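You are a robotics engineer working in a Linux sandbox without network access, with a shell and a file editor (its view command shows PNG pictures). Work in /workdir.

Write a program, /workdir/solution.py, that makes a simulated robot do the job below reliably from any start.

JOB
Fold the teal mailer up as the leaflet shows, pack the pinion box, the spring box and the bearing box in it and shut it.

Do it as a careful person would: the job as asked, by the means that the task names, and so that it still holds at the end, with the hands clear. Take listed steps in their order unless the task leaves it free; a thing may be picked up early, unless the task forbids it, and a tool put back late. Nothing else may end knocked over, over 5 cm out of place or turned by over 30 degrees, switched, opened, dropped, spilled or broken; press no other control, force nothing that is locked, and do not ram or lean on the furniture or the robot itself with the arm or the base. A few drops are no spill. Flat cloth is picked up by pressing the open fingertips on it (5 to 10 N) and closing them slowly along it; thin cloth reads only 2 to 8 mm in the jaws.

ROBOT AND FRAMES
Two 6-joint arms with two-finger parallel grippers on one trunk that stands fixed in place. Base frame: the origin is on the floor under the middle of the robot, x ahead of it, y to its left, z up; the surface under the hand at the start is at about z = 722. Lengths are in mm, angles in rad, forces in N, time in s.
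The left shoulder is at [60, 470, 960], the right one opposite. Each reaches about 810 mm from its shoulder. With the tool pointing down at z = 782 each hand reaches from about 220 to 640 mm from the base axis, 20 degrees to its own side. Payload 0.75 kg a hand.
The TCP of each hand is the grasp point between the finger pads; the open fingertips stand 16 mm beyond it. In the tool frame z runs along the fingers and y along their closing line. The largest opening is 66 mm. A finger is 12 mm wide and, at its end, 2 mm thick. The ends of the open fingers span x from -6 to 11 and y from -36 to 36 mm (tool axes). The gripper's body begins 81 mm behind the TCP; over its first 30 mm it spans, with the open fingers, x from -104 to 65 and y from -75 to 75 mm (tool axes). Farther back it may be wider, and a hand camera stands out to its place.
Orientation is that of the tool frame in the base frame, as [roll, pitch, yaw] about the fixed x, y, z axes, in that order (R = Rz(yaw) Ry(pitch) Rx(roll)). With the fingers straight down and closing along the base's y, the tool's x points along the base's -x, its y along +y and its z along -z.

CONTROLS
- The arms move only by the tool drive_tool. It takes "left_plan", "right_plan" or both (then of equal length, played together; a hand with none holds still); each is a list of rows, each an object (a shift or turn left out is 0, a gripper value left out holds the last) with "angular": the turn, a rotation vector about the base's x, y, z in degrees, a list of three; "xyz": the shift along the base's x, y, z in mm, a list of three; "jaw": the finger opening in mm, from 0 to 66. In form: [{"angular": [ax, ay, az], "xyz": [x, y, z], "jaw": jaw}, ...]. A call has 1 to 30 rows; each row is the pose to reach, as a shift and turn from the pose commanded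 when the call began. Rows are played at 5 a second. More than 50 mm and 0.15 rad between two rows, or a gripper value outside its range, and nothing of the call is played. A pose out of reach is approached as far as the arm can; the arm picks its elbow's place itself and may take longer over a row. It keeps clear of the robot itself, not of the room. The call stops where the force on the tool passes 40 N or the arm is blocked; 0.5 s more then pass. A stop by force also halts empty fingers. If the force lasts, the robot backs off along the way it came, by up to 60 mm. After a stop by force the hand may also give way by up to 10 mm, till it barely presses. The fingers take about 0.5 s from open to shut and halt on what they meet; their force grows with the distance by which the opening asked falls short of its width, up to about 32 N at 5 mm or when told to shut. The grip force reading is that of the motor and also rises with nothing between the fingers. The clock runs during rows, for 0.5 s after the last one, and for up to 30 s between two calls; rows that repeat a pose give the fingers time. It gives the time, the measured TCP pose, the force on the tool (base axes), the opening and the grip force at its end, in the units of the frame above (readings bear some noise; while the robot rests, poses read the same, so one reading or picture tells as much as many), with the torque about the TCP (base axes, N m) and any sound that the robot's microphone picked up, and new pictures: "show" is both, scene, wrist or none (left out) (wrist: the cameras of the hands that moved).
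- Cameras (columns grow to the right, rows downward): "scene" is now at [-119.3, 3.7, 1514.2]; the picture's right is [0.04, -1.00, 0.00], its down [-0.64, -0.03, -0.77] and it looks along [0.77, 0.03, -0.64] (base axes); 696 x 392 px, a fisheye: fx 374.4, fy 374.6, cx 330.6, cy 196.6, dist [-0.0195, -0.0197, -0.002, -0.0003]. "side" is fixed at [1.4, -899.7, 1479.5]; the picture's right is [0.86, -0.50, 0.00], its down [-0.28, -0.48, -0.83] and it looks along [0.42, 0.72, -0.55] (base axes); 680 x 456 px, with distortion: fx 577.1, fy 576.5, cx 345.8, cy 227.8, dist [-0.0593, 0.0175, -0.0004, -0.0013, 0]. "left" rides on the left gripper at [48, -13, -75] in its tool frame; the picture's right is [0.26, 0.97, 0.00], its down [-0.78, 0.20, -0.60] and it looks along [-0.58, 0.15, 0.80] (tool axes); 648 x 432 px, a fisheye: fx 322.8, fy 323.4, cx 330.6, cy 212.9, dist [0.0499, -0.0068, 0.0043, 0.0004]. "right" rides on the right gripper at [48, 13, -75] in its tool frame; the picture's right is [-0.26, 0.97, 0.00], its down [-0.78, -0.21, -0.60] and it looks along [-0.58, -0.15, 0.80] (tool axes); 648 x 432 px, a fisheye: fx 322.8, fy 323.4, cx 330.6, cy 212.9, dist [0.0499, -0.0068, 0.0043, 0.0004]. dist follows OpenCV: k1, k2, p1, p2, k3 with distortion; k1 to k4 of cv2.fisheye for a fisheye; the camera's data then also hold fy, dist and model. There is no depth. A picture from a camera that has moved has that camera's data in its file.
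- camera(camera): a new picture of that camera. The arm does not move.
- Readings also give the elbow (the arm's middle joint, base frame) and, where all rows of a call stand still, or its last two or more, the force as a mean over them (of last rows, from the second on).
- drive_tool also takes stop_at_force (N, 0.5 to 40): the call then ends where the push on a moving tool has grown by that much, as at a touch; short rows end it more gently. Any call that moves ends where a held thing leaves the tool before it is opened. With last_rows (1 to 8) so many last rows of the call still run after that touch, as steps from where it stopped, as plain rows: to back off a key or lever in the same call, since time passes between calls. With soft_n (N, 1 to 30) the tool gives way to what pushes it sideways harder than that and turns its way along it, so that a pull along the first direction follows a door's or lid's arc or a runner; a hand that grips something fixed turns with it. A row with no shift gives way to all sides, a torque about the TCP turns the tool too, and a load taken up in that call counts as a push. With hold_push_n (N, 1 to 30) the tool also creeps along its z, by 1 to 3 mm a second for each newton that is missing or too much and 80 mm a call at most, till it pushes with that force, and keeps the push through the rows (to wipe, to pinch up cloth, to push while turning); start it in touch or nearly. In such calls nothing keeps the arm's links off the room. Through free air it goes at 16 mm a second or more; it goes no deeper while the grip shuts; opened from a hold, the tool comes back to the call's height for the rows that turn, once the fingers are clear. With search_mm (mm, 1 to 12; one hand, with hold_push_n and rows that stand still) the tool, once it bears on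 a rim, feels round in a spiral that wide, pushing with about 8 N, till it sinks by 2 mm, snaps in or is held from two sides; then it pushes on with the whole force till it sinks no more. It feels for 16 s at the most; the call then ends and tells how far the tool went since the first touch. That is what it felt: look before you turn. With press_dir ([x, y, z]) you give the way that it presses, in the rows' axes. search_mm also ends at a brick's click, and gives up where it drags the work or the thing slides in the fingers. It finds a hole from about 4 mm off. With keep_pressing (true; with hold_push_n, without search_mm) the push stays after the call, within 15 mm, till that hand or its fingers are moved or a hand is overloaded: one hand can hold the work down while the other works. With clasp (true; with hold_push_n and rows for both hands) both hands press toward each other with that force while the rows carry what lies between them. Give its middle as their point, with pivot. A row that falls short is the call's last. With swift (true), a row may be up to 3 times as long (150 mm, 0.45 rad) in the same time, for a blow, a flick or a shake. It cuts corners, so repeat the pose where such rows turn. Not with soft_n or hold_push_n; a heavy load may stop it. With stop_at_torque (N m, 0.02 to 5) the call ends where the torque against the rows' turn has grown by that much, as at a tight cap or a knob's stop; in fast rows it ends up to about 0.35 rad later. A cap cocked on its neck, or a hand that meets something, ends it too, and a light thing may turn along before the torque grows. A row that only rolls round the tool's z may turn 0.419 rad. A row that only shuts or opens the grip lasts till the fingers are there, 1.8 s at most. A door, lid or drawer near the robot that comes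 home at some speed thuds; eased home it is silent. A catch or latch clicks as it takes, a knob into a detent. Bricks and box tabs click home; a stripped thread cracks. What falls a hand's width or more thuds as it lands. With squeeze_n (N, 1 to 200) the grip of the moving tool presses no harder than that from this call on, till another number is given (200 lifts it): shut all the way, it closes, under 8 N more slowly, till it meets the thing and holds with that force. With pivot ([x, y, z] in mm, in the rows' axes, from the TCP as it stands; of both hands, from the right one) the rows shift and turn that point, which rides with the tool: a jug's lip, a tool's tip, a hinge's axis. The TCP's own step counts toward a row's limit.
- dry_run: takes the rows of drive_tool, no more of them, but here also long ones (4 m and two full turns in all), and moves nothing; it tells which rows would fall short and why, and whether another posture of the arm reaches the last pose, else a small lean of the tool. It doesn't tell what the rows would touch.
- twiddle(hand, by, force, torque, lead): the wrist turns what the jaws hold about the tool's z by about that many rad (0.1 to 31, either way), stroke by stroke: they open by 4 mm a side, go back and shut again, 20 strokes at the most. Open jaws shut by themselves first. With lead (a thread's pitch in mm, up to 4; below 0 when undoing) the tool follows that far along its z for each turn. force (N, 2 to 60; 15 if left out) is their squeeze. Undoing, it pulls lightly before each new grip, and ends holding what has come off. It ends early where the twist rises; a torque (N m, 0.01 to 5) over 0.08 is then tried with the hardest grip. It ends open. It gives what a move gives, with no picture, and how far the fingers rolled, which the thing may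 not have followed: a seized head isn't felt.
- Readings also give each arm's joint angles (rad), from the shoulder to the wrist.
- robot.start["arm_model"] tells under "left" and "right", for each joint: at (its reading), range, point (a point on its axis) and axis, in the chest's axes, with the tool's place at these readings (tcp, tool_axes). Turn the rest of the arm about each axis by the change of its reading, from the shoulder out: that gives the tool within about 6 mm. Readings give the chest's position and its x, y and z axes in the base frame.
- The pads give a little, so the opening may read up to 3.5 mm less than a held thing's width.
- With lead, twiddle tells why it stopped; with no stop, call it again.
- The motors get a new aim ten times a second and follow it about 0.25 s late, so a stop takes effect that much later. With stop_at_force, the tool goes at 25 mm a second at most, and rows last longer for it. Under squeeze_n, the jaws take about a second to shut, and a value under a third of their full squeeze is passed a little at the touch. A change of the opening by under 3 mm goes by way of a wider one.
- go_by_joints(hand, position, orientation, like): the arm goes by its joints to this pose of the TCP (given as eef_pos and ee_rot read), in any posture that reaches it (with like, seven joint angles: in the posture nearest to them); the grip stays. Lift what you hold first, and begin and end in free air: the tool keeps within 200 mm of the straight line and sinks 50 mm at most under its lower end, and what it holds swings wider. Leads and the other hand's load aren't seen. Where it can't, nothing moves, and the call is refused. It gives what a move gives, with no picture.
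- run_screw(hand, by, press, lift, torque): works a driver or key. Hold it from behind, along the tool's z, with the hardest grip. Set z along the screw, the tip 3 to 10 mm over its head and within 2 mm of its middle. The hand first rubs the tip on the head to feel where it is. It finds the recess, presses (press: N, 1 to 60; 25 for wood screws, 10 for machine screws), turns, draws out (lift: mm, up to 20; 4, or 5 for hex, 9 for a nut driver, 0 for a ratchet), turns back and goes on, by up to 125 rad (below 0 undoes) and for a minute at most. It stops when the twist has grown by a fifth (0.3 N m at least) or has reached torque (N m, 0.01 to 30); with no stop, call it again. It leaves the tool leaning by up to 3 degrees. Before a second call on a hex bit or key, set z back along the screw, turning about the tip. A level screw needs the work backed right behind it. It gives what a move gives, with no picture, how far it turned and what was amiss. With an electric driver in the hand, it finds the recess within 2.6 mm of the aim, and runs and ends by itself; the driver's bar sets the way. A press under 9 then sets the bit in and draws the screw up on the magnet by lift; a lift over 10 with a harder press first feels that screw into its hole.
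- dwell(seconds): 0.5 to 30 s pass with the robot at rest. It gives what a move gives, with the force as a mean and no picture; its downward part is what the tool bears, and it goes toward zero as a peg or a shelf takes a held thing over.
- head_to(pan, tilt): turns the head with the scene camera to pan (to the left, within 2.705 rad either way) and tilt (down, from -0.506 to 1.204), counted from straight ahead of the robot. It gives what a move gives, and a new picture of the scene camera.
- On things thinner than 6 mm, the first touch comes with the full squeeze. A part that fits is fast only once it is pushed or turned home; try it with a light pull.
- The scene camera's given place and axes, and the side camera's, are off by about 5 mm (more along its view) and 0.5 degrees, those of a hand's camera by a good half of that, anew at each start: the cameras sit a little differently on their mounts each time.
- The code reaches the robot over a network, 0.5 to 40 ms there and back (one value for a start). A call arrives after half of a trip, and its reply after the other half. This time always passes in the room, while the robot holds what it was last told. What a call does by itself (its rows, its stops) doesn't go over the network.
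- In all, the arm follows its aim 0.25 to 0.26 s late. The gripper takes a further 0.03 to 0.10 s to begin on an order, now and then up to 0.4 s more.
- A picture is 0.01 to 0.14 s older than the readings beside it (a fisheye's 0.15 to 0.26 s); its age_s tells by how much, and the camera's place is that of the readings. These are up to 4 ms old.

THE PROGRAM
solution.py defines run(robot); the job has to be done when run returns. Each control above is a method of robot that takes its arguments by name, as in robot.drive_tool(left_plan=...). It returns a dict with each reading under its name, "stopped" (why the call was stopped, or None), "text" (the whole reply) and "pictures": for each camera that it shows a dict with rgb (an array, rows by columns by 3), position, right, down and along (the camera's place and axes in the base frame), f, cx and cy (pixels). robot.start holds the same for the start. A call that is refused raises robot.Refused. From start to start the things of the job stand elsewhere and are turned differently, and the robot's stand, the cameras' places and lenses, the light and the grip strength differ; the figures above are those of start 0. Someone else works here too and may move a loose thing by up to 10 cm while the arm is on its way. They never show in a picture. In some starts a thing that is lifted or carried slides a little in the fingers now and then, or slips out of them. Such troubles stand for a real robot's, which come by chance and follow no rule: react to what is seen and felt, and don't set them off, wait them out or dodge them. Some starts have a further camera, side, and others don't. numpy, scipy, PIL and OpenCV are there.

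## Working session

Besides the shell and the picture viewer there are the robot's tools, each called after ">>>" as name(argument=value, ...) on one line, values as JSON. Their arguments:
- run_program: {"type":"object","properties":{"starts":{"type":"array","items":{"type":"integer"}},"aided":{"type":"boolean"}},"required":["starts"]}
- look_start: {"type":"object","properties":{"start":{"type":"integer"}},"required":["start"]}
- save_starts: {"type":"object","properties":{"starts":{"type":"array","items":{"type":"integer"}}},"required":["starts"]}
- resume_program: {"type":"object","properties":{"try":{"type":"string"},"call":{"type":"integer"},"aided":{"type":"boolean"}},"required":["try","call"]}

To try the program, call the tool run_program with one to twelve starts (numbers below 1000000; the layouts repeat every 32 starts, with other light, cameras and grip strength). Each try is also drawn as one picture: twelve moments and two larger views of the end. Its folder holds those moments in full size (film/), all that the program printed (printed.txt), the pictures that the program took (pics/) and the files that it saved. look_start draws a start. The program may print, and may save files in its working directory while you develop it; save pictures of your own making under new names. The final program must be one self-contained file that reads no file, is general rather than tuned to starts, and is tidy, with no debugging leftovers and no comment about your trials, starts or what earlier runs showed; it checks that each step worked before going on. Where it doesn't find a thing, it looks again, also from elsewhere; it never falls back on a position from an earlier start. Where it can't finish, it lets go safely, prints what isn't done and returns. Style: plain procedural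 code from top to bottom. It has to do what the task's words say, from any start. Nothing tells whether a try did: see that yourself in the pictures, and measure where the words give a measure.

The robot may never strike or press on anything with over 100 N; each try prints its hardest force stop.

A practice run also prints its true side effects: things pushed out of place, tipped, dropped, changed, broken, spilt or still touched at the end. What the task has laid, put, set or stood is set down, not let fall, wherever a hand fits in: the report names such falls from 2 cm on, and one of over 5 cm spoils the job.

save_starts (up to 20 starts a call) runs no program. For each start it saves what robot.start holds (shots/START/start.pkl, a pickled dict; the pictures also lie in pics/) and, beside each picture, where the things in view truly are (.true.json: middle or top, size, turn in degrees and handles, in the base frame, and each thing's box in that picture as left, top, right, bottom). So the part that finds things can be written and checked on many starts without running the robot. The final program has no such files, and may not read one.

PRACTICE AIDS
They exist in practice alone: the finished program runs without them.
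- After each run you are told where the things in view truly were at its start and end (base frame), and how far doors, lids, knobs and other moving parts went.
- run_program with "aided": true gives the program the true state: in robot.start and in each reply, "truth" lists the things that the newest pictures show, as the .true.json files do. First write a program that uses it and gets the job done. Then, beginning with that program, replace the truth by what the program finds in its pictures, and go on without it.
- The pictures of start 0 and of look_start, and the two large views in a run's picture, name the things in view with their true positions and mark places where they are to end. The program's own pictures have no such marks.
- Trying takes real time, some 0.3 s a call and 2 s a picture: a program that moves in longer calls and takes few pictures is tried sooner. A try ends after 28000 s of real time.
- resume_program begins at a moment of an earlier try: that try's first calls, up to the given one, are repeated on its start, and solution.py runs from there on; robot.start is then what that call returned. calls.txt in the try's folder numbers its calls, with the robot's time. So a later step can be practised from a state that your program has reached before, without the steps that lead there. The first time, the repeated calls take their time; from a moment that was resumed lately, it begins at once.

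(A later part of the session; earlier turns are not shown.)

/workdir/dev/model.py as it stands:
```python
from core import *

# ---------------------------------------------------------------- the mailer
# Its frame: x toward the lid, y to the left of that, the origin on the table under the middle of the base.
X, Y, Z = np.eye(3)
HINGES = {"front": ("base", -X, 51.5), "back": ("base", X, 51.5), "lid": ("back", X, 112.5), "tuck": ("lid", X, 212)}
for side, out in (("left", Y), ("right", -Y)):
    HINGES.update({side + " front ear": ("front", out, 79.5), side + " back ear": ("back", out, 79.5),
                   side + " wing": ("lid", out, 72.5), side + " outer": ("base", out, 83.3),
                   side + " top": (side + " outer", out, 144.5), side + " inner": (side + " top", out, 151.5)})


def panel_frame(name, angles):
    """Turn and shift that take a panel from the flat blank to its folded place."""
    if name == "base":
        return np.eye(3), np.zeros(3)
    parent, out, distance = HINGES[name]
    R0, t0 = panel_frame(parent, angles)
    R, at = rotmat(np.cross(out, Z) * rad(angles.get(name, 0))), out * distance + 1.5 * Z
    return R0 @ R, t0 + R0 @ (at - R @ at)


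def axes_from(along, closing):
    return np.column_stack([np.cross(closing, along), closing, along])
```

```bash
cd /workdir; cat dev/job.py; cat solution.py
```

```text
from model import *

BOX = {}


def frame_point(p):
    return BOX["at"] + BOX["axes"] @ np.array(p, float)


def tip_to(p, R, jaw=None, push=None, finger=0.0, free=False):
    """A leg that takes a fingertip (finger mm along the closing line) to p, all in the mailer's frame."""
    R = BOX["axes"] @ R
    return (frame_point(p) - R @ [2, finger, 16], R, jaw, None if push is None else BOX["axes"] @ push, free)


def heading_of(v):
    return np.degrees(np.arctan2(v[1], v[0]))


def clamp_lift(robot, name, across, length, flip=1, top=38, force=18, squeeze=10, low=2.4, gap=2.5):
    """One finger presses at the hinge, the other on the flap's edge; rolling the hand tips the flap up."""
    _, out, distance = HINGES[name]
    hinge, span = out * distance + np.array(across, float) + 3 * Z, min(66, length + 10)
    inside, level, press = span - length - gap, np.degrees(low / span), -force * Z

    def leg(lift, tilt, jaw, width, push=None, free=False):
        return tip_to(hinge - out * inside + lift * Z, orient(heading_of(-out), tilt, 90 * flip),
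                      jaw, push, flip * width / 2, free)

    move(robot, step=40, left=[leg(70, level, span, span, None, True), leg(6, level, span, span)])
    trim(robot, ["left"])
    move(robot, step=4, left=[leg(0, level, span, span), leg(0, level, span, span, press)])
    move(robot, step=4, left=[leg(0, level, span - 14, span - gap, press)] * 2, squeeze_n=squeeze)
    width = ARM["left"]["width"]
    try:
        move(robot, step=12, left=[leg(0, -t, span - 14, width, press) for t in np.linspace(0, top, 5)[1:]])
        say(robot, 'rolled', 'left')
    except Trouble as e:
        print("clamp", e)
    move(robot, step=15, left=[leg(0.5, -top, span - 14, width), leg(2, -top, span, width), leg(15, -top, span, width), leg(60, 0, span, width)], squeeze_n=200)


def carry(robot, grip, goal, yaw):
    """Slides the gripped mailer over the table; grip is the leg's arguments in the mailer's frame."""
    start, yaw0, way = BOX["at"], BOX["yaw"], []
    for t in np.arange(1, 13) / 12:
        set_frame(start + (np.array([*goal, start[2]]) - start) * t, yaw0 + (yaw - yaw0) * t)
        way.append(tip_to(*grip))
    move(robot, step=14, left=way)


def set_frame(at, yaw):
    BOX.update(at=np.array(at, float), yaw=yaw, axes=rot_z(rad(yaw)))


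EAR_GRIP, EAR_HAND = np.array([81.7, 102, 1.8]), orient(180, 2.5, -90)


def take_ear(robot):
    R, p = EAR_HAND, EAR_GRIP
    move(robot, step=40, left=[tip_to(p + 40 * Z, R, 66, free=True), tip_to(p + 7 * Z, R)])
    trim(robot, ["left"])
    move(robot, step=4, left=[tip_to(p, R, 66, -2 * Z), tip_to(p, R, 46, -2 * Z), tip_to(p, R, 46, -2 * Z)], squeeze_n=20)
    say(robot, 'ear held', 'left')


def drag_by_ear(robot, goal, yaw):
    R, p = EAR_HAND, EAR_GRIP
    take_ear(robot)
    carry(robot, (p + 4 * Z, R), goal, yaw)
    say(robot, 'carried', 'left')
    move(robot, step=20, left=[tip_to(p + 2 * Z, R), tip_to(p + 2 * Z, R, 66), tip_to(p + 2 * Z, R, 66), tip_to(p + 40 * Z, R)])


def lift_by_ear(robot, top=50):
    def leg(angle, lift=1, jaw=None):
        turn, shift = panel_frame("back", {"back": angle})
        return tip_to(turn @ (EAR_GRIP + lift * Z) + shift, turn @ EAR_HAND, jaw)

    take_ear(robot)
    move(robot, step=10, left=[leg(a) for a in np.linspace(0, top, 6)])
    say(robot, 'lifted', 'left')
    move(robot, step=12, left=[leg(top * 0.7), leg(top * 0.45), leg(top * 0.45, 2, 66), leg(top * 0.45, 2, 66), leg(top * 0.45, 70)], squeeze_n=200)
    say(robot, 'let go', 'left')


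def hold(robot, p, heading=70, tilt=45, spin=90, force=18):
    """The right hand presses the mailer on the table with its shut fingertips."""
    R, p = orient(heading, tilt, spin), np.array([*p, 4.0])
    move(robot, step=40, right=[tip_to(p + 70 * Z - 30 * R[:, 2], R, 0, free=True), tip_to(p + 8 * Z, R)])
    move(robot, step=5, right=[tip_to(p, R), tip_to(p, R, push=-force * Z)])
    BOX["hold"] = p, R, "right"


def unhold(robot, away=60):
    p, R, hand = (*BOX["hold"], "right")[:3]
    move(robot, step=20, **{hand: [tip_to(p + 6 * Z, R), tip_to(p + 15 * Z - away * R[:, 2], R)]})


def on_arc(name, across, radius, angle, off=1.5):
    """A point on the outer face of a panel that is hinged to the base."""
    _, out, distance = HINGES[name]
    c, s = np.cos(rad(angle)), np.sin(rad(angle))
    return out * (distance + radius * c + off * s) + np.array(across, float) + Z * (1.5 + radius * s - off * c)


def tip_now(hand, finger=0.0):
    P, R = hand_pose(hand)
    return BOX["axes"].T @ (P + R @ [2, finger, 16] - BOX["at"])


def crease(robot, wall, leg, finger=0.0, radius=50, enough=157):
    """Presses an overfolded wall ever harder, till it is bent so far that it will stay upright."""
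    out, angle = HINGES[wall][1], 140
    for force in (10, 16, 21, 25, 28, 30, 30, 32, 32, 32, 32, 32):
        normal = out * np.sin(rad(angle + 5)) - Z * np.cos(rad(angle + 5))
        move(robot, step=5, left=[leg(angle, -force * (normal + Z) / np.linalg.norm(normal + Z))] * 6)
        p = tip_now("left", finger)
        angle = max(angle, np.degrees(np.arctan2(p[2] - 1.5, p @ out - 51.5)) + 3)
        say(robot, 'crease %d %.0f' % (force, angle), 'left')
        if angle >= enough:
            break
    return angle


def front_leg(angle, push=None, back=0.0, lift=0.0, free=False):
    """The near finger's pad at the front wall's upper edge; past the upright, its tip on the wall."""
    jaw, tilt = np.interp(angle, [60, 140], [66, 26]), np.interp(angle, [15, 90, 140], [3, 20, 33])
    p = on_arc("front", 24 * Y, 61, angle)
    if angle < 70:
        p = p + (rot_y(-rad(tilt)) @ Z) * -min(14, p[2] - 2.5)
    else:
        p = on_arc("front", 24 * Y, 49, angle)
    return tip_to(p - back * X + lift * Z, orient(0, tilt, 90), jaw, push, -jaw / 2, free)


def front_wall(robot):
    leg = front_leg
    move(robot, step=40, left=[leg(10, None, 4, 50, True), leg(10, None, 4, 4)])
    move(robot, step=8, left=[leg(10, None, 4)] + [leg(a) for a in (12, 17, 24, 32, 45, 60, 75, 95)])
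    say(robot, 'up', 'left')
    move(robot, step=12, left=[leg(a) for a in (120, 140)])
    angle = crease(robot, "front", leg, -13)
    move(robot, step=12, left=[leg(a) for a in (angle, 140, 120, 95, 75)] + [leg(75, None, 5, 70)])
    say(robot, 'back', 'left')


def back_leg(radius, angle, y=42, push=None, free=False):
    tilt = np.interp(angle, [10, 40, 120, 140], [45, 55, 55, 45])
    return tip_to(on_arc("back", y * Y, radius, angle), orient(-105, tilt, -90), 0, push, 0, free)


def back_wall(robot):
    leg = back_leg
    move(robot, step=40, left=[leg(190, 35, 105, free=True), leg(190, 7, 100), leg(182, 6, 55)])
    move(robot, step=22, left=[leg(r, a) for r, a in ((178, 20), (175, 35), (172, 50), (170, 65), (168, 80), (165, 100), (150, 118))])
    say(robot, 'up', 'left')
    move(robot, step=15, left=[leg(r, a, y) for r, a, y in ((110, 128, 36), (75, 132, 30), (50, 134, 25), (50, 140, 25))])
    say(robot, 'over', 'left')
    angle = crease(robot, "back", lambda angle, push: leg(50, angle, 25, push))
    move(robot, step=15, left=[leg(50, angle, 25), leg(50, 132, 25), leg(100, 125, 36), leg(150, 112), leg(165, 95), leg(168, 75), leg(200, 65, 110)])
    say(robot, 'back', 'left')


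def on_panel(name, p):
    turn, shift = panel_frame(name, BOX["angles"])
    return turn @ np.array(p, float) + shift


def drag_by_tuck(robot, goal, yaw):
    R, p = orient(0, 0, 90), on_panel("tuck", [246, 35, 1.5])
    move(robot, step=40, left=[tip_to(p + [0, 100, 45], R, 66, free=True), tip_to(p + 45 * Z, R), tip_to(p, R)])
    move(robot, left=[tip_to(p, R, 0)] * 2)
    say(robot, 'tuck held', 'left')
    carry(robot, (p + 4 * Z, R), goal, yaw)
    move(robot, step=20, left=[tip_to(p, R), tip_to(p, R, 50), tip_to(p, R, 66), tip_to(p + 45 * Z, R)])


def say(*a): pass


SIDES = {"left": 1, "right": -1}


def ear_pose(side, wall, angle, height=18):
    """The shut tip on an ear's outer face, the hand camera on that wall's side."""
    s, e = SIDES[side], 1 if wall == "back" else -1
    ear = "%s %s ear" % (side, wall)
    turn, shift = panel_frame(ear, {wall: 88, ear: max(angle, 0)})
    p = turn @ [e * (51.5 + height), s * (79.5 + 34), -3] + shift + min(angle, 0) * np.array([-e, s * 0.15, 0])
    heading = np.interp(angle, [10, 120], [-102, -62] if wall == "back" else [-85, -95])
    return p, orient(s * heading, np.interp(angle, [10, 120], [45, 50]), s * e * 90)


def fold_ear(robot, side, wall):
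    def leg(angle, away=0, free=False):
        p, R = ear_pose(side, wall, angle)
        return tip_to(p + away * np.array([0, SIDES[side] * 0.6, 0.8]), R, 0, free=free)

    move(robot, step=40, left=[leg(-50, 70, True), leg(-50)])
    trim(robot, ["left"], 2)
    move(robot, step=12, left=[leg(a) for a in range(0, 121, 20)])
    say(robot, 'ear 120', 'left')
    move(robot, step=8, left=[leg(a) for a in (135, 146, 154, 154)])
    say(robot, 'ear over', 'left')
    take_readings(robot.dwell(seconds=12))
    say(robot, 'ear dwelt', 'left')
    move(robot, step=15, left=[leg(a) for a in (130, 105, 80, 55)] + [leg(55, 90)])
    say(robot, 'ear done', 'left')


FLAP_X, LEAN = -12, 12


def flap_leg(side, y, z, tilt, jaw, finger, push=None, free=False, lean=0, swing=0):
    """The outer (finger 1) or inner (-1) fingertip at y, z in the side flap's cross section."""
    s = SIDES[side]
    return tip_to([FLAP_X, s * y, z], rot_y(-rad(lean)) @ orient((swing - 90) * s, tilt, 90 * s), jaw, push, -s * finger * jaw / 2, free)


def flap_arc(side, radius, angle, finger, jaw=66, free=False):
    return flap_leg(side, 83.3 + radius * np.cos(rad(angle)), 1.5 + radius * np.sin(rad(angle)), 45, jaw, finger, None, free)


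def curl(radius, angle):
    """y, z of a point on the inner wall, bent that far from the upright outer wall."""
    bend = rad(min(angle, 90))
    return (83.3 - 7 * np.sin(bend) - radius * np.sin(rad(angle)) + 2 * np.cos(rad(angle)),
            62.7 + 7 * np.cos(bend) + radius * np.cos(rad(angle)) + 2 * np.sin(rad(angle)))


def raise_flap(robot, side):
    leg = lambda y, z, free=False: flap_leg(side, y, z, 45, 66, 1, None, free, np.interp(z, [30, 90], [0, 15]))
    arc = lambda radius, a: leg(83.3 + radius * np.cos(rad(a)), 1.5 + radius * np.sin(rad(a)))
    move(robot, step=40, left=[leg(235, 60, True), leg(222, 6)])
    move(robot, step=7, left=[leg(216, 2), arc(113, 0.5), arc(112, 10), arc(112, 20)])
    say(robot, 'scooped', 'left')
    move(robot, step=15, left=[arc(112, a) for a in (35, 50, 65, 80)] + [leg(*curl(43, 0))])
    say(robot, 'raised', 'left')
    move(robot, step=12, left=[leg(*curl(43, a)) for a in (25, 50, 75, 100)])
    say(robot, 'curled', 'left')
    move(robot, step=20, left=[leg(*curl(43, a)) for a in (70, 35, 0)] + [arc(112, 70), arc(112, 52), leg(185, 110), leg(185, 160)])
    say(robot, 'left flap', 'left')


def roll_flap(robot, side):
    leg = lambda y, z, jaw=50, finger=-1, tilt=8, free=False: flap_leg(side, y, z, tilt, jaw, finger, None, free, LEAN, np.interp(y, [100, 185], [0, 25]))
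    move(robot, step=40, left=[leg(185, 150, free=True), leg(170, 85)])
    move(robot, step=15, left=[leg(135, 88), leg(110, 100), leg(*curl(41, 0))])
    say(robot, 'upright', 'left')
    move(robot, step=10, left=[leg(*curl(41, a), 58) for a in (25, 50, 70)] + [leg(99, 68, 60, 1), leg(99, 55, 60, 1)])
    say(robot, 'die', 'left')
    move(robot, step=6, left=[leg(87, 48, 48, 1, 5), leg(86, 38, 40, 1, 2), leg(86, 29, 31, 1, 0), leg(86, 17, 31, 1, 0)])
    say(robot, 'down', 'left')
    move(robot, step=3, left=[leg(85.5, 18, j, 1, 0) for j in (25, 19, 13)])
    move(robot, step=3, left=[leg(80, 19, 0, 0, 0)] * 3, squeeze_n=200)
    say(robot, 'pinched', 'left')
    move(robot, step=2, left=[leg(80, 19, 0, 0, 0)] * 3 + [leg(80, 5, 0, 0, 0)], squeeze_n=10)
    say(robot, 'dragged', 'left')
    move(robot, step=8, left=[leg(80, 24, 30, 0, 0)] * 2 + [leg(80, 80, 30, 0, 0), leg(78.5, 72, 0, 0, 0)], squeeze_n=200)
    trim(robot, ["left"])
    move(robot, step=3, left=[flap_leg(side, 78.5, 64, 0, 0, 0, -9 * Z, lean=LEAN)] * 2)
    say(robot, 'seated', 'left')
    move(robot, step=15, left=[leg(80, 85, 0, 0, 0)])


def turn_round(robot, side, goal, yaw, middle):
    """Takes the mailer by a finished side wall and slides it round."""
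    leg = lambda z, jaw, free=False: flap_leg(side, 80, z, 0, jaw, 0, None, free, LEAN)
    above = lambda free: tip_to([FLAP_X, 80 * SIDES[side], 232], orient(-90 * SIDES[side], 0, 90 * SIDES[side]), 40, free=free)
    move(robot, step=30, left=[above(True), leg(150, 40), leg(75, 40)])
    trim(robot, ["left"], 2)
    move(robot, step=20, left=[leg(35, 40), leg(35, 0), leg(35, 0)])
    start, yaw0, way = BOX["at"], BOX["yaw"], []
    for t in np.arange(1, 25) / 24:
        place = [np.interp(t, [0, 0.35, 0.65, 1], v) for v in zip(start, middle, middle, goal)]
        set_frame([*place, start[2]], yaw0 + (yaw - yaw0) * t)
        way.append(leg(37, 0))
    move(robot, step=14, left=way)
    say(robot, 'turned', 'left')
    move(robot, step=20, left=[leg(35, 0), leg(35, 40), leg(35, 40), leg(110, 40), above(False)])


def hold_by_wall(robot, side="left", hand="right", y=60, force=26, tilt=62, x=-20):
    """A hand lays its shut fingers on a finished side wall and presses."""
    s = SIDES[side]
    R, p = orient(-90 * s, tilt, 90 * s), np.array([x, s * y, 65.0])
    move(robot, step=40, **{hand: [tip_to(p + [0, 30 * s, 50], R, 0, free=True), tip_to(p + 8 * Z, R)]})
    trim(robot, [hand], 2)
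    move(robot, step=5, **{hand: [tip_to(p, R), tip_to(p, R, push=-force * Z)]})
    BOX["hold"] = p, R, hand


def square_walls(robot):
    """Nudges the front wall, and the back wall by the tuck, to the upright."""
    R = orient(0, 12, 90)
    leg = lambda x, z, free=False: tip_to([x, 20, z], R, 0, free=free)
    move(robot, step=40, left=[leg(-80, 150, True), leg(-80, 45)])
    move(robot, step=6, left=[leg(-51, 45)])
    say(robot, 'front squared', 'left')
    move(robot, step=30, left=[leg(-75, 45), leg(-75, 180), leg(-40, 250), leg(125, 250), leg(125, 200)])
    move(robot, step=12, left=[leg(25, 200)])
    say(robot, 'back squared', 'left')
    move(robot, step=30, left=[leg(70, 200), leg(70, 250)])
    say(robot, 'off', 'left')


def wing_leg(side, angle, radius=41, away=0.0, free=False, jaw=None, force=0):
    """The front finger's tip on a lid wing's outer face, the other finger behind the lid."""
    s, a = SIDES[side], rad(angle)
    jaw = np.interp(angle, [90, 120, 150], [62, 54, 30]) if jaw is None else jaw
    along, normal = np.array([-np.sin(a), s * np.cos(a), 0]), np.array([np.cos(a), s * np.sin(a), 0])
    hinge = np.array([51.5 - np.interp(angle, [0, 40, 90, 120], [0, 6, 5, 0]) * (force > 0), s * 72.5, 116])
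    return tip_to(hinge + radius * along + 2 * normal + away * np.array([0, s * 0.8, 0.6]), orient(-90 * s, 55, 0),
                  jaw, -force * normal, -s * jaw / 2, free)


def fold_wing(robot, side, hand):
    leg = lambda *a, **k: wing_leg(side, *a, **k)
    move(robot, step=40, **{hand: [leg(-60, 48, 70, True), leg(-60, 48)]})
    trim(robot, [hand], 2)
    for a in (-30, 0, 30, 60, 90, 110, 130, 150):
        move(robot, step=10, **{hand: [leg(a, force=np.interp(a, [-30, 40, 130, 150], [0, 4, 4, 1]))]})
        say(robot, 'wing %d' % a, hand)
    move(robot, step=8, **{hand: [leg(163, 38, jaw=15)] * 3})
    say(robot, 'wing pinched', hand)
    take_readings(robot.dwell(seconds=8))
    move(robot, step=12, **{hand: [leg(a) for a in (150, 120, 90, 65)] + [leg(65, 41, 70)]})
    say(robot, 'wing done', hand)


def pick(robot, at, heading, lean=18):
    """The right hand takes a small box across its width."""
    R = orient(heading, lean, 180)
    leg = lambda z, jaw, free=False: (np.array([*at[:2], z]) - R @ [2, 0, 16], R, jaw, None, free)
    move(robot, step=40, right=[leg(at[2] + 70, 66, True), leg(at[2] + 22, 66)])
    trim(robot, ["right"])
    move(robot, step=10, right=[leg(at[2] - 3, 66), leg(at[2] - 3, 66), leg(at[2] - 3, 0)], squeeze_n=15)
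    say(robot, 'picked', 'right')
    move(robot, step=20, right=[leg(at[2] + 130, 0)])


def place(robot, floor, lean=18):
    R = orient(0, lean, 180)
    leg = lambda x, z, jaw=None, free=False: tip_to([x, 0, z], R, jaw, free=free)
    move(robot, step=25, right=[leg(-60, 125), leg(-5, 95), leg(3, floor + 25)])
    trim(robot, ["right"])
    move(robot, step=5, right=[leg(3, floor + 5)] * 2)
    say(robot, 'set', 'right')
    move(robot, step=20, right=[leg(3, floor + 5, 62)] * 2 + [leg(-5, 95), leg(-90, 135)], squeeze_n=200)


def tuck_leg(lid, tuck, reach, tilt, jaw=66, push=None, free=False):
    """The front finger's tip on the tuck's outer face, the other finger over the lid."""
    turn, shift = panel_frame("tuck", {"back": 90, "lid": lid, "tuck": tuck})
    return tip_to(turn @ [212 + reach, 25, -1] + shift, rot_x(-rad(np.interp(lid + tuck, [0, 100], [30, 0]))) @ orient(0, tilt, 90),
                  jaw, push, -jaw / 2, free)


def shut_lid(robot):
    leg = tuck_leg
    move(robot, step=40, left=[tip_to([110, 170, 210], rot_x(-0.5) @ orient(0, 0, 90), 66, free=True), leg(-15, 0, 30, 0)])
    trim(robot, ["left"], 2)
    for st in ((0,0,30,0),(15,2,30,0),(30,5,30,0),(45,8,30,0),(60,10,30,0),(72,20,32,8),(68,42,38,25),(60,70,42,34),(53,95,42,34),(50,114,42,32),(55,113,40,20,56),(64,108,30,12,52),(75,101,18,2,50),(88,92,-3,-6,50)):
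        move(robot, step=10, left=[leg(*st)]); say(robot, str(st), 'left')
import sys; sys.path.insert(0,'/workdir/dev')
from dv import *
from job import *
from dv import say, trim
def run(robot):
    r=init(robot,7,'053_start7/a'); h='left'
    move(r,step=40,right=[tip_to([0,-200,180],orient(90,50,0),52,free=True)])
    hold_by_wall(r,'left','left'); say(r,'held',h)
    fold_wing(r,'right','right'); look(r,'side'); unhold(r)
    move(r,step=40,left=[tip_to([0,200,200],orient(-90,30,0),66,free=True)]); mark('b')
    hold_by_wall(r,'right','right',y=79,force=20,tilt=60); say(r,'held'); look(r,'side'); mark('c')
    shut_lid(r); look(r,'side')
    move(r,step=10,left=[tip_to([-1,25,120],orient(0,0,90),50,finger=25)]); say(r,'off',h); look(r,'side'); unhold(r)
    take_readings(r.dwell(seconds=10)); look(r,'side')
```

```bash
cd /workdir; ls runs | tail -5; ls runs/054_start7; cat dev/pr.sh; cat runs/054_start7/printed.txt | cut -c1-260 | tail -50; cat dev/coll.py dev/off.py
```

```text
050_start7
051_start7
052_start7
053_start7
054_start7
b.pkl
c.pkl
calls.txt
film
film.png
pics
printed.txt
solution.py
texts.txt
#!/bin/bash
# prints the newest run's log without the angles of finished panels
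d=$(ls -d /workdir/runs/* | tail -1); echo $d
sed -E 's/ (LWT|RWT|LIW|RIW|LOW|ROW|LFE|RFE|LBE|RBE|LO|RO|LT|RT|LI|RI|FW|front)=[0-9]+//g' $d/printed.txt | cut -c1-200 | head -${1:-100}
held [-19.3  59.9  63.4] F [-3  2 27] j0 LWT=94 LFE=90 LIW=85 LOW=90 LLW=97 FW=87 BW=90 RLW=-16 RWT=95 RIW=84 box(0,-2,0) 
wing -30 [ 107.1 -105.9  112.4] F [12  7 -5] j62 LWT=94 LFE=90 LIW=85 LOW=90 RLW=-9 LLW=97 FW=87 BW=90 RWT=95 ROW=90 box(0,-2,0) 
wing 0 [  89.8 -115.5  111.6] F [11  6 -5] j62 LWT=94 LFE=90 LIW=85 LOW=90 RLW=4 LLW=97 FW=87 lid=4 BW=90 RWT=95 ROW=90 box(0,-2,0) 
wing 30 [  64.7 -112.6  109.7] F [12  6 -6] j62 LWT=94 LFE=90 RLW=25 LIW=85 LOW=90 LLW=97 FW=87 RWT=95 lid=6 BW=91 ROW=90 box(0,-2,0) 
wing 60 [ 50.6 -99.8 111.7] F [12  5 -5] j62 LWT=94 RLW=56 LFE=90 LIW=85 LOW=90 LLW=97 RWT=95 FW=87 ROW=90 RIW=85 lid=6 box(0,-2,0) 
wing 90 [ 46.1 -80.2 113.1] F [-6 -9  3] j62 LWT=94 RLW=91 LFE=90 LIW=85 LOW=90 LLW=97 RWT=95 lid=4 FW=87 ROW=90 RIW=85 box(0,-2,0) 
wing 110 [ 48.3 -65.7 114.6] F [ -7 -10   2] j57 LWT=94 RLW=117 LFE=90 LIW=85 LOW=90 LLW=97 RWT=95 FW=87 RIW=85 box(0,-2,0) 
wing 130 [ 48.1 -49.3 116.6] F [-10  -9   3] j46 RLW=138 LWT=94 LFE=90 LIW=85 LOW=90 lid=-3 LLW=97 RWT=95 FW=87 RIW=85 box(0,-2,0) 
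wing 150 [ 50.1 -41.  115. ] F [ -9 -10   3] j30 RLW=149 LWT=94 LFE=90 LIW=85 LOW=90 lid=-2 LLW=97 RWT=94 FW=87 BW=88 box(0,-2,0) 
wing pinched [ 52.6 -39.  115.3] F [-6 -7  4] j15 RLW=163 LWT=94 LFE=90 LIW=85 LOW=90 LLW=97 RWT=94 FW=87 BW=87 box(0,-2,0) 
wing done [  49.  -148.9  155.1] F [ 8  6 -5] j62 LWT=94 LFE=90 LIW=85 LOW=90 LLW=97 FW=87 RLW=78 BW=86 RWT=94 RIW=85 box(0,-2,0) 
  look [395.  77.] 0 LBE=90 RO=90 RFE=90 RT=94 front=87 LW=97 LO=90 RI=84 LT=94 back=86 RBE=90 LI=85 RW=78 LFE=90
MARK b 265
   trim right [-2.7  0.2  3.2] -> [-0.2  0.1  0.8] [ 2.1 -1.8 -8.3  1.1  0.6  0.1]
held [-19.8 -78.2  63.3] F [-6 -3 21] j0 RWT=95 RFE=90 ROW=90 RIW=84 RLW=78 FW=87 BW=86 LWT=94 LIW=85 box(0,0,0) 
  look [395.  77.] 0 LBE=90 RO=90 RFE=90 RT=95 front=87 LW=97 LO=90 RI=84 LT=94 back=86 RBE=90 LI=85 RW=78 LFE=90
MARK c 270
(0, 0, 30, 0) [ 90.8  26.4 192.4] F [12 -6  0] j63 RWT=95 RFE=90 ROW=90 RIW=84 RLW=78 FW=87 lid=6 LLW=97 BW=88 box(0,0,0) 
(15, 2, 30, 0) [ 57.3  28.1 188.6] F [12 -7 -3] j66 RWT=95 RFE=90 ROW=90 RIW=84 RLW=78 TF=4 lid=14 FW=87 LLW=97 BW=91 LWT=94 box(0,0,0) 
(30, 5, 30, 0) [ 30.7  30.3 180.2] F [ 8 -2  1] j66 RWT=95 RFE=90 ROW=90 RLW=77 RIW=84 TF=7 lid=21 FW=87 LLW=97 BW=91 LWT=94 box(-4,1,3) 
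(45, 8, 30, 0) [  7.3  30.  168.3] F [ 8 -3  7] j65 RWT=96 RFE=89 ROW=90 RLW=76 RIW=84 TF=46 lid=22 LLW=97 FW=87 BW=91 LWT=94 box(-12,3,8) 
(60, 10, 30, 0) [-24.8  23.5 131. ] F [ 3 -1  8] j66 TF=78 RWT=95 RFE=89 ROW=90 RIW=84 RLW=78 lid=20 LLW=97 FW=87 LWT=94 BW=91 box(-14,3,9) 
(72, 20, 32, 8) [-21.3  27.3 111.3] F [ 9 -1 11] j66 RWT=95 RFE=89 TF=45 ROW=90 lid=21 RLW=78 RIW=84 LLW=97 LWT=94 FW=87 LIW=86 box(-14,3,9) 
(68, 42, 38, 25) [-37.7  31.2 103.6] F [ 9 -8 -4] j66 RWT=95 RFE=89 LLW=97 lid=21 ROW=90 RLW=78 RIW=84 TF=45 LWT=94 LIW=86 FW=87 box(-32,3,20) tilt[1]
(60, 70, 42, 34) [-33.1  30.5 106.5] F [4 0 4] j66 RWT=95 RFE=89 lid=21 LLW=97 ROW=90 RLW=78 RIW=84 TF=45 LWT=94 LIW=86 FW=87 box(-32,3,21) tilt[1]
(53, 95, 42, 34) [-21.6  27.  111. ] F [-8 11  7] j66 RWT=95 lid=16 RFE=90 LLW=97 ROW=90 RIW=85 RLW=78 TF=55 LWT=94 FW=87 BW=91 box(-31,3,20) tilt[3]
(50, 114, 42, 32) [-10.3  24.8 107.9] F [-7  9  6] j66 lid=12 RWT=95 RFE=89 ROW=90 RIW=84 LLW=97 TF=66 RLW=78 LWT=94 BW=91 FW=87 box(-30,3,20) tilt[2]
(55, 113, 40, 20, 56) [-13.6  24.5  92.3] F [-6  8  4] j56 lid=15 RWT=95 RFE=89 ROW=90 RIW=84 LLW=97 RLW=78 TF=71 LWT=94 BW=91 LIW=86 box(-28,3,18) tilt[1]
(64, 108, 30, 12, 52) [-13.1  26.5  88.7] F [-7 10  9] j54 RWT=95 lid=11 RFE=89 ROW=90 RIW=84 LLW=97 RLW=78 TF=74 LWT=94 BW=91 LIW=86 box(-28,3,18) tilt[1]
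(75, 101, 18, 2, 50) [-6.8 30.5 85.1] F [-7 12 11] j53 RWT=95 RFE=90 ROW=90 RIW=84 LLW=97 RLW=78 TF=83 LWT=94 BW=91 LIW=86 box(-26,3,17) tilt[2]
(88, 92, -3, -6, 50) [-5.3 34.8 78.9] F [-5 13 13] j52 RWT=95 RFE=90 lid=-6 ROW=90 RIW=84 LLW=97 BW=91 LWT=94 RLW=78 TF=91 LBE=90 box(-25,3,17) tilt[2]
  look [370.  80.] 17 LBE=90 RO=90 RFE=90 RT=95 front=87 LW=97 LO=90 RI=84 LT=94 back=91 RBE=90 LI=86 RW=78 tuck=91 lid=-6 LFE=90
   NOTE 289 stopped in row 7 (left hand): the held thing left the tool; the commanded pose is now the measured one
off [-17.7  29.9 117.7] F [-3 12  5] j51 RWT=95 lid=3 LLW=97 RFE=89 RIW=84 ROW=90 RLW=78 TF=59 LWT=94 BW=91 FW=87 box(-37,9,22) tilt[10]
  look [332.  78.] 39 LBE=90 RO=90 RFE=89 RT=95 front=87 LW=97 LO=90 RI=84 LT=94 back=91 RBE=90 LI=86 RW=78 tuck=59 lid=3 LFE=90
   NOTE 292 stopped in row 10 (left hand): the held thing left the tool; the commanded pose is now the measured one
  look [337.  58.] 39 LBE=90 RO=90 RFE=89 RT=95 front=87 LW=95 LO=90 RI=84 LT=94 back=91 RBE=90 LI=86 RW=78 tuck=48 LFE=90
"""offline clearance between a gripper and the mailer's panels (mailer frame)"""
from model import *
import cv2
def mir(P,s): return [(x,s*y) for x,y in P]
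OUT={'base':[(-51.5,-83),(51.5,-83),(51.5,83),(-51.5,83)],'front':[(-112.5,-82),(-51.5,-82),(-51.5,82),(-112.5,82)],'back':[(112.5,-82),(51.5,-82),(51.5,82),(112.5,82)],
 'lid':[(112.5,-74),(212,-74),(212,74),(112.5,74)],'tuck':[(212,-68.5),(246,-68.5),(260.5,-62.5),(266.5,-48),(266.5,48),(260.5,62.5),(246,68.5),(212,68.5)]}
EAR=[(110.3,80),(109,103.5),(95,129),(58,129),(54.3,125.5),(54.3,80)]
for sd,s in (('left',1),('right',-1)):
    OUT[sd+' back ear']=mir(EAR,s); OUT[sd+' front ear']=mir([(-x,y) for x,y in EAR],s)
    OUT[sd+' wing']=mir([(204.5,74),(187,125.5),(157,125.5),(145,117.5),(130,104.5),(119,90),(114.5,77),(114.5,74)],s)
    OUT[sd+' outer']=mir([(-52.8,83.3),(52.8,83.3),(52.8,144.5),(-52.8,144.5)],s); OUT[sd+' top']=mir([(-52.8,144.5),(52.8,144.5),(52.8,151.5),(-52.8,151.5)],s)
    OUT[sd+' inner']=mir([(-49.3,151.5),(49.3,151.5),(46,211),(-46,211)],s)
PTS={}
for k,P in OUT.items():
    P=np.array(P,float); L=[a+(b-a)*t for a,b in zip(P,np.roll(P,-1,0)) for t in np.arange(0,1,3/np.linalg.norm(b-a))]
    L+=[(x,y) for x in np.arange(P[:,0].min(),P[:,0].max(),5) for y in np.arange(P[:,1].min(),P[:,1].max(),5) if cv2.pointPolygonTest(P.astype(np.float32),(float(x),float(y)),False)>0]
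    PTS[k]=np.c_[np.array(L),np.full(len(L),1.5)]
def boxes(J):
    B=[('rail',(-22,-75,-103),(22,75,-78)),('body',(-32,-32,-230),(32,32,-103)),('cam',(22,-30,-97),(72,30,-75)),('d405',(-115,-21,-145),(-60,21,-97)),('brk',(-60,-15,-125),(-22,15,-100))]
    for z in np.arange(16,-78,-3.):
        zz=z-1.5; hx=np.interp(-zz,[-16,0,50],[5,8,27]); cx=np.interp(-zz,[-16,50],[2,0]); th=np.interp(-zz,[-16,0,20,40,78],[2,8,17,24,28])
        nm='tip' if z>5 else 'fin'
        B+=[(nm+'+',(cx-hx,J/2,z-3),(cx+hx,J/2+th,z)),(nm+'-',(cx-hx,-J/2-th,z-3),(cx+hx,-J/2,z))]
    return B
def posed(ang):
    out={}
    for k,P in PTS.items():
        R,t=panel_frame(k,ang); out[k]=P@R.T+t
    return out
def clear(P,R,J,ang,lim=8,skip=()):
    B=boxes(J); lo=np.array([b[1] for b in B]); hi=np.array([b[2] for b in B]); res={}
    for k,W in posed(ang).items():
        if k in skip: continue
        Q=(W-P)@R; Q=Q[(np.abs(Q[:,1])<95)&(Q[:,2]<35)&(np.abs(Q[:,0])<135)]
        if not len(Q): continue
        d=np.maximum(lo[None]-Q[:,None],Q[:,None]-hi[None]); dist=(np.linalg.norm(np.maximum(d,0),axis=2)+np.minimum(d[...,:2].max(2),0)*(d.max(2)<0)).min(0)-1.5
        for b,v in zip(B,dist):
            if v<lim: res[b[0],k]=min(res.get((b[0],k),99),v)
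    return res
def hand_pts(P,R,J):
    L=[]
    for n,a,b in boxes(J):
        g=[np.linspace(a[i],b[i],max(2,int((b[i]-a[i])/12)+1)) for i in range(3)]; L.append(np.stack(np.meshgrid(*g),-1).reshape(-1,3))
    return np.vstack(L)@R.T+P
def hands(a,b):
    from scipy.spatial import cKDTree
    return cKDTree(hand_pts(*a)).query(hand_pts(*b))[0].min()
def tool(p,R,J=0,finger=0): return np.array(p,float)-R@[2,finger,16],R,J
def fmt(res): return ' '.join('%s/%s=%.0f'%(a,b,v) for (a,b),v in sorted(res.items(),key=lambda x:x[1]))
"""offline: walks rows without a robot and reports margins"""
import core, dv
from dv import *
def cloud(J):
    P=[]
    for x in (-22,22):
        for y in (-75,0,75):
            for z in (-78,-103): P.append((x,y,z))
    for x,ys,zs in ((62,(-33,33),(-75,-97)),(-115,(-21,21),(-97,-145)),(-60,(-21,21),(-97,-145))):
        P+=[(x,y,z) for y in ys for z in zs]
    for z in (-130,-200,-230): P+=[(35*np.cos(a),35*np.sin(a),z) for a in np.arange(8)*np.pi/4]
    return np.array(P,float)
CL=cloud(0); LOG=[]
def fake_play(robot,rows,show='none',**o):
    for h,rs in rows.items():
        for q,j,p in rs:
            P,R=chain(h,q)[:2]; C=CL@R.T+P
            deck=np.max([C[:,0]-179,C[:,2]-850],0).min()
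            LOG.append((h,q,C[:,2].min()-722,deck,np.abs(q-ARM[h]['goal']).max()))
            ARM[h].update(goal=q,read=q,jaw=j,push=p,width=j)
core.play=fake_play; core.trim=lambda *a,**k:None; dv.trim=core.trim
def reset(c,yaw):
    LOG.clear(); G['c']=np.array([*c,722.]); G['M']=rot_z(rad(yaw))
    for h,s in (('left',1),('right',-1)):
        q=solve(h,np.array([330.,125*s,1000]),DOWN); ARM[h]=dict(offset=np.zeros(6),goal=q,read=q,jaw=66.,push=np.zeros(3))
def report(skip=0):
    L=LOG[skip:]; Q=np.array([l[1] for l in L])
    return 'q%d '%(1+np.minimum(Q-LOW,HIGH-Q).min(0).argmin())+'lim%.2f q5 %.2f tab%.0f deck%.0f dq%.2f'%(np.minimum(Q-LOW,HIGH-Q).min(),np.abs(Q[:,4]).min(),min(l[2] for l in L),min(l[3] for l in L),max(l[4] for l in L))
dv.say=lambda *a,**k:None
import job
job.say=dv.say; job.trim=core.trim
_reset=reset
def reset(c,yaw):
    _reset(c,yaw); job.set_frame([*c,722],yaw)
def check(label,c,yaw,f,*a,skip=None,**k):
    reset(c,yaw)
    try: f(None,*a,**k); s=report(len(LOG)//3 if skip is None else skip)
    except Trouble as e: s='FAIL %d '%len(LOG)+str(e)[-18:]
    return '%s: %s'%(label,s)
```

```bash
cd /workdir; cat shots/7/pics/*scene.true.json 2>/dev/null | head -c 6000; ls shots/7 shots/7/pics
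```

```text
{"time_s": 0.0, "things": [{"name": "teal mailer", "centre": [361.0, 133.0, 723.0], "size": [166.0, 103.0, 3.0], "yaw": -87.0, "tilt": 0, "foot_top_z": [722.0, 725.0], "box": [151, 118, 224, 180]}, {"name": "pinion box", "centre": [329.0, -163.0, 734.0], "size": [62.0, 44.0, 16.0], "yaw": -90.0, "tilt": 0, "foot_top_z": [726.0, 742.0], "box": [286, 99, 318, 124]}, {"name": "teal mailer inside", "top": [365.0, 134.0, 725.0], "size": [122.0, 76.0], "yaw": -87.0}, {"name": "spring box", "centre": [409.0, -164.0, 734.0], "size": [56.0, 40.0, 16.0], "yaw": -90.0, "tilt": 0, "foot_top_z": [726.0, 742.0], "box": [277, 77, 303, 99]}, {"name": "bearing box", "centre": [487.0, -165.0, 734.0], "size": [50.0, 36.0, 16.0], "yaw": -90.0, "tilt": 0, "foot_top_z": [726.0, 742.0], "box": [268, 59, 293, 77]}, {"name": "order tray", "centre": [409.0, -164.0, 728.0], "size": [100.0, 250.0, 12.0], "yaw": -90.0, "tilt": 0, "foot_top_z": [722.0, 734.0], "box": [256, 50, 327, 135]}, {"name": "teal mailer right inner wall", "centre": [372.0, -47.0, 723.0], "handles": [[373.0, -69.0, 723.0]], "moves": "turns", "axis": [-1.0, -0.06, 0.0], "pivot": [370.0, -17.0, 723.0], "now": -0.0, "shut_open": [90.0, 0.0], "box": [234, 100, 271, 138]}, {"name": "green club t-shirt", "centre": [417.0, -344.0, 748.0], "corners": [[321.0, -392.0, 733.0], [526.0, -434.0, 727.0], [506.0, -293.0, 734.0], [304.0, -264.0, 744.0]], "top_z": 805.0, "own_corners": [[523.0, -395.0, 724.0], [429.0, -300.0, 724.0], [426.0, -331.0, 728.0], [461.0, -433.0, 723.0]], "lies_open": 0.22, "neck": [351.0, -328.0, 726.0], "box": [316, 28, 395, 106]}, {"name": "teal mailer right wall top", "centre": [370.0, -14.0, 723.0], "moves": "turns", "axis": [-1.0, -0.06, 0.0], "pivot": [370.0, -11.0, 723.0], "now": -0.0, "shut_open":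 [90.0, 0.0], "box": [230, 108, 248, 138]}, {"name": "teal mailer right outer wall", "centre": [368.0, 20.0, 723.0], "moves": "turns", "axis": [-1.0, -0.06, 0.0], "pivot": [366.0, 50.0, 723.0], "now": -0.0, "shut_open": [90.0, 0.0], "box": [209, 108, 247, 150]}, {"name": "teal mailer front wall", "centre": [280.0, 129.0, 723.0], "moves": "turns", "axis": [-0.06, 1.0, 0.0], "pivot": [310.0, 130.0, 723.0], "now": 0.0, "shut_open": [90.0, 0.0], "box": [163, 151, 230, 201]}, {"name": "teal mailer right back ear", "centre": [448.0, 36.0, 723.0], "handles": [[445.0, 19.0, 723.0]], "moves": "turns", "axis": [-1.0, -0.06, 0.0], "pivot": [449.0, 58.0, 723.0], "now": 0.0, "shut_open": [90.0, 0.0], "box": [202, 98, 226, 118]}, {"name": "teal mailer right front ear", "centre": [287.0, 27.0, 723.0], "handles": [[292.0, 10.0, 723.0]], "moves": "turns", "axis": [-1.0, -0.06, 0.0], "pivot": [283.0, 49.0, 723.0], "now": -0.0, "shut_open": [90.0, 0.0], "box": [221, 144, 246, 171]}, {"name": "teal mailer left front ear", "centre": [275.0, 231.0, 723.0], "handles": [[278.0, 248.0, 723.0]], "moves": "turns", "axis": [1.0, 0.06, 0.0], "pivot": [274.0, 209.0, 723.0], "now": -0.0, "shut_open": [90.0, 0.0], "box": [147, 181, 169, 204]}, {"name": "teal mailer back wall", "centre": [443.0, 138.0, 723.0], "moves": "turns", "axis": [0.06, -1.0, 0.0], "pivot": [413.0, 136.0, 723.0], "now": -0.0, "shut_open": [90.0, 0.0], "box": [147, 102, 210, 147]}, {"name": "teal mailer left outer wall", "centre": [355.0, 247.0, 723.0], "moves": "turns", "axis": [1.0, 0.06, 0.0], "pivot": [357.0, 217.0, 723.0], "now": -0.0, "shut_open": [90.0, 0.0], "box": [131, 146, 163, 192]}]}shots/7:
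pics
start.pkl

shots/7/pics:
000_left.json
000_left.png
000_left.true.json
000_right.json
000_right.png
000_right.true.json
000_scene.json
000_scene.png
000_scene.true.json
000_side.json
000_side.png
000_side.true.json
```

```bash
cd /workdir; for d in 052 053; do sed -E 's/ (LWT|RWT|LIW|RIW|LOW|ROW|LFE|RFE|LBE|RBE|LO|RO|LT|RT|LI|RI|FW|front)=[0-9]+//g' runs/${d}_start7/printed.txt | cut -c1-160; cat runs/${d}_start7/solution.py | tail -8; done; grep -n "clock" runs/054_start7/texts.txt | head -20
```

```text
above [ 349.8 -149.8  763.2] [ 0.3 -0.9  0.1] [0.7 0.5 2.  0.5 0.5 1.8] [2.  0.7 4. ] 65.8 0.0
   trim right [ 1.4 -1.1 -7.2] -> [ 0.2  1.1 -0.1] [ 0.6 -1.9 -8.8 -0.3  0.8 -0.2]
trim [ 350.8 -152.1  756.1] [0.1 0.  0. ] [0.7 0.5 2.  0.5 0.5 1.8] [ 6.9  7.3 -4.5] 65.8 0.0
  look [361.  84.] 90 back=91 RW=-15
12 [ 349.5 -154.3  744.8] [-0.3  0.2 -0. ] [0.7 0.5 2.  0.5 0.5 1.8] [-2.1 -0.8  4. ] 65.8 0.1
4 [ 350.5 -152.8  736.9] [ 0.  -0.   0.1] [0.7 0.6 2.  0.5 0.5 1.8] [-2.7 -2.   3.7] 65.8 0.0
-4 [ 350.5 -152.6  730. ] [-0.   0.2 -0. ] [0.7 0.6 2.  0.6 0.5 1.7] [-5.4 -3.   5. ] 65.8 0.2
  look [361.  84.] 90 back=91 RW=-15
shut [ 352.5 -152.2  729.9] [ 0.1 -0.3 -0.1] [0.7 0.6 2.  0.6 0.4 1.7] [-3.6 -2.2  4.3] 43.0 28.8
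  look [361.  84.] 90 back=91 RW=-15
up [ 350.9 -153.3  754. ] [ 0.1 -0.1 -0.3] [0.7 0.5 2.  0.5 0.5 1.8] [ 5.3  3.7 -5.5] 43.0 28.8
  look [361.  84.] 90 back=91 RW=-15
[('pinion box', [351.0, -151.0, 751.0], -90.0, 0), ('spring box', [360.0, 89.0, 733.0], -89.0, 0), ('bearing box', [359.0, 88.0, 749.0], -90.0, 0)]
    def rep(t): P,Q=hand_pose(h); print(t,P+Q@[2,0,16],np.degrees(rotvec(Q@R.T)),np.round(ARM[h]['read'],2),ARM[h]['force'],ARM[h]['width'],r.last['right_grasp_force'])
    move(r, step=40, right=[leg(at[2] + 70, 66, True), leg(at[2] + 22, 66)]); rep('above'); trim(r,[h]); rep('trim'); look(r,'right')
    for z in (12,4,-4):
        move(r, step=5, right=[leg(at[2] + z, 66)]); rep(z)
    look(r,'right','side')
    move(r, right=[leg(at[2] -4, 0)]*2,squeeze_n=200); rep('shut'); look(r,'right')
    move(r, right=[leg(at[2] +20, 0)]*2); rep('up'); look(r,'right','side')
    print([(t['name'],t['centre'],t['yaw'],t['tilt']) for t in r.last['truth'] if t['name'].endswith(' box')])
   trim right [ 1.6 -0.8 -9.5] -> [ 1.2 -0.3 -0.3] [ 1.5 -0.8 -9.6  0.8  0.5  0.1]
held [-20.6 -59.9  62. ] F [-4 -2 28] j0 RLW=-15 BW=91 box(3,-2,1) 
   trim left [ 2.9  2.2 -2. ] -> [-1.1 -0.6  1.4] [ 0.1 -0.  -2.8  0.1 -0.5 -0.4]
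wing 90 [ 50.7  82.8 107.2] F [ 6  2 -5] j51 LLW=71 RLW=-15 lid=6 box(3,-2,1) tilt[1]
wing 150 [ 45.9  49.  105.5] F [-8  6  3] j24 LLW=139 box(3,-2,1) tilt[1]
wing pinched [ 49.1  47.4 105.9] F [-8  6  3] j12 LLW=161 box(3,-2,1) tilt[1]
wing done [ 48.3 144.9 149.8] F [ 8 -2 -5] j52 RLW=-16 LLW=97 BW=90 box(4,-2,0) 
  look [395.  79.] 0 LW=97 back=90 RW=-16
MARK a 242
held [-22.3  60.3  63.4] F [-2  1 25] j0 LLW=97 BW=90 RLW=-16 box(0,-2,0) 
wing 90 [ 65.5 -92.8 108.7] F [ -4 -11   4] j51 RLW=29 LLW=97 lid=9 box(0,-2,0) tilt[1]
wing 150 [ 62.2 -58.5 110.7] F [ -6 -11   3] j23 RLW=21 LLW=97 lid=13 box(0,-2,0) tilt[1]
wing pinched [ 60.1 -53.1 109.9] F [ -7 -10   4] j11 RLW=19 LLW=97 lid=11 box(0,-2,0) 
wing done [  48.6 -146.   149.2] F [ 8  6 -7] j52 LLW=97 RLW=5 lid=4 BW=91 box(-15,-4,-10) 
  look [380.  75.] -10 LW=97 back=91 RW=5 lid=4
MARK b 259
   NOTE 260 right hand out of reach, approached as far as the arm can: row 11 (row 11: the arm can't take that pose from this posture; short by 4.0 mm and 0.052
Traceback (most recent call last):
  File "solution.py", line 14, in run
    hold_by_wall(r,'right','right',y=79,force=20,tilt=60); say(r,'held'); look(r,'side'); mark('c')
    ~~~~~~~~~~~~^^^^^^^^^^^^^^^^^^^^^^^^^^^^^^^^^^^^^^^^^
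  File "/workdir/dev/job.py", line 288, in hold_by_wall
    move(robot, step=40, **{hand: [tip_to(p + [0, 30 * s, 50], R, 0, free=True), tip_to(p + 8 * Z, R)]})
    ~~~~^^^^^^^^^^^^^^^^^^^^^^^^^^^^^^^^^^^^^^^^^^^^^^^^^^^^^^^^^^^^^^^^^^^^^^^^^^^^^^^^^^^^^^^^^^^^^^^^
  File "/workdir/dev/core.py", line 203, in move
    return play(robot, {hand: stations(hand, way, step) for hand, way in ways.items()}, **options)
  File "/workdir/dev/core.py", line 197, in play
    raise Trouble(reply["stopped"] or [l for l in reply["text"].split("\n") if "out of reach" in l][0])
core.Trouble: right hand out of reach, approached as far as the arm can: row 11 (row 11: the arm can't take that pose from this posture; short by 4.0 mm and 0.0
    move(r,step=40,right=[tip_to([0,-200,180],orient(90,50,0),52,free=True)])
    hold_by_wall(r,'left','left'); say(r,'held',h)
    fold_wing(r,'right','right'); look(r,'side'); unhold(r)
    move(r,step=40,left=[tip_to([0,200,200],orient(-90,30,0),66,free=True)]); mark('b')
    hold_by_wall(r,'right','right',y=79,force=20,tilt=60); say(r,'held'); look(r,'side'); mark('c')
    shut_lid(r); look(r,'side')
    move(r,step=10,left=[tip_to([-1,25,120],orient(0,0,90),50,finger=25)]); say(r,'off',h); look(r,'side'); unhold(r)
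    take_readings(r.dwell(seconds=10)); look(r,'side')
2:clock: 528.4
24:clock: 530.1
46:clock: 537.2
68:clock: 539.5
90:clock: 540.2
112:clock: 541.3
134:clock: 543.5
156:clock: 544.2
178:clock: 545.3
200:clock: 546.4
222:clock: 547.5
244:clock: 548.7
266:clock: 549.8
288:clock: 550.7
310:clock: 551.6
332:clock: 552.8
354:clock: 554.5
378:clock: 563.0
401:clock: 566.1
425:clock: 567.7
```

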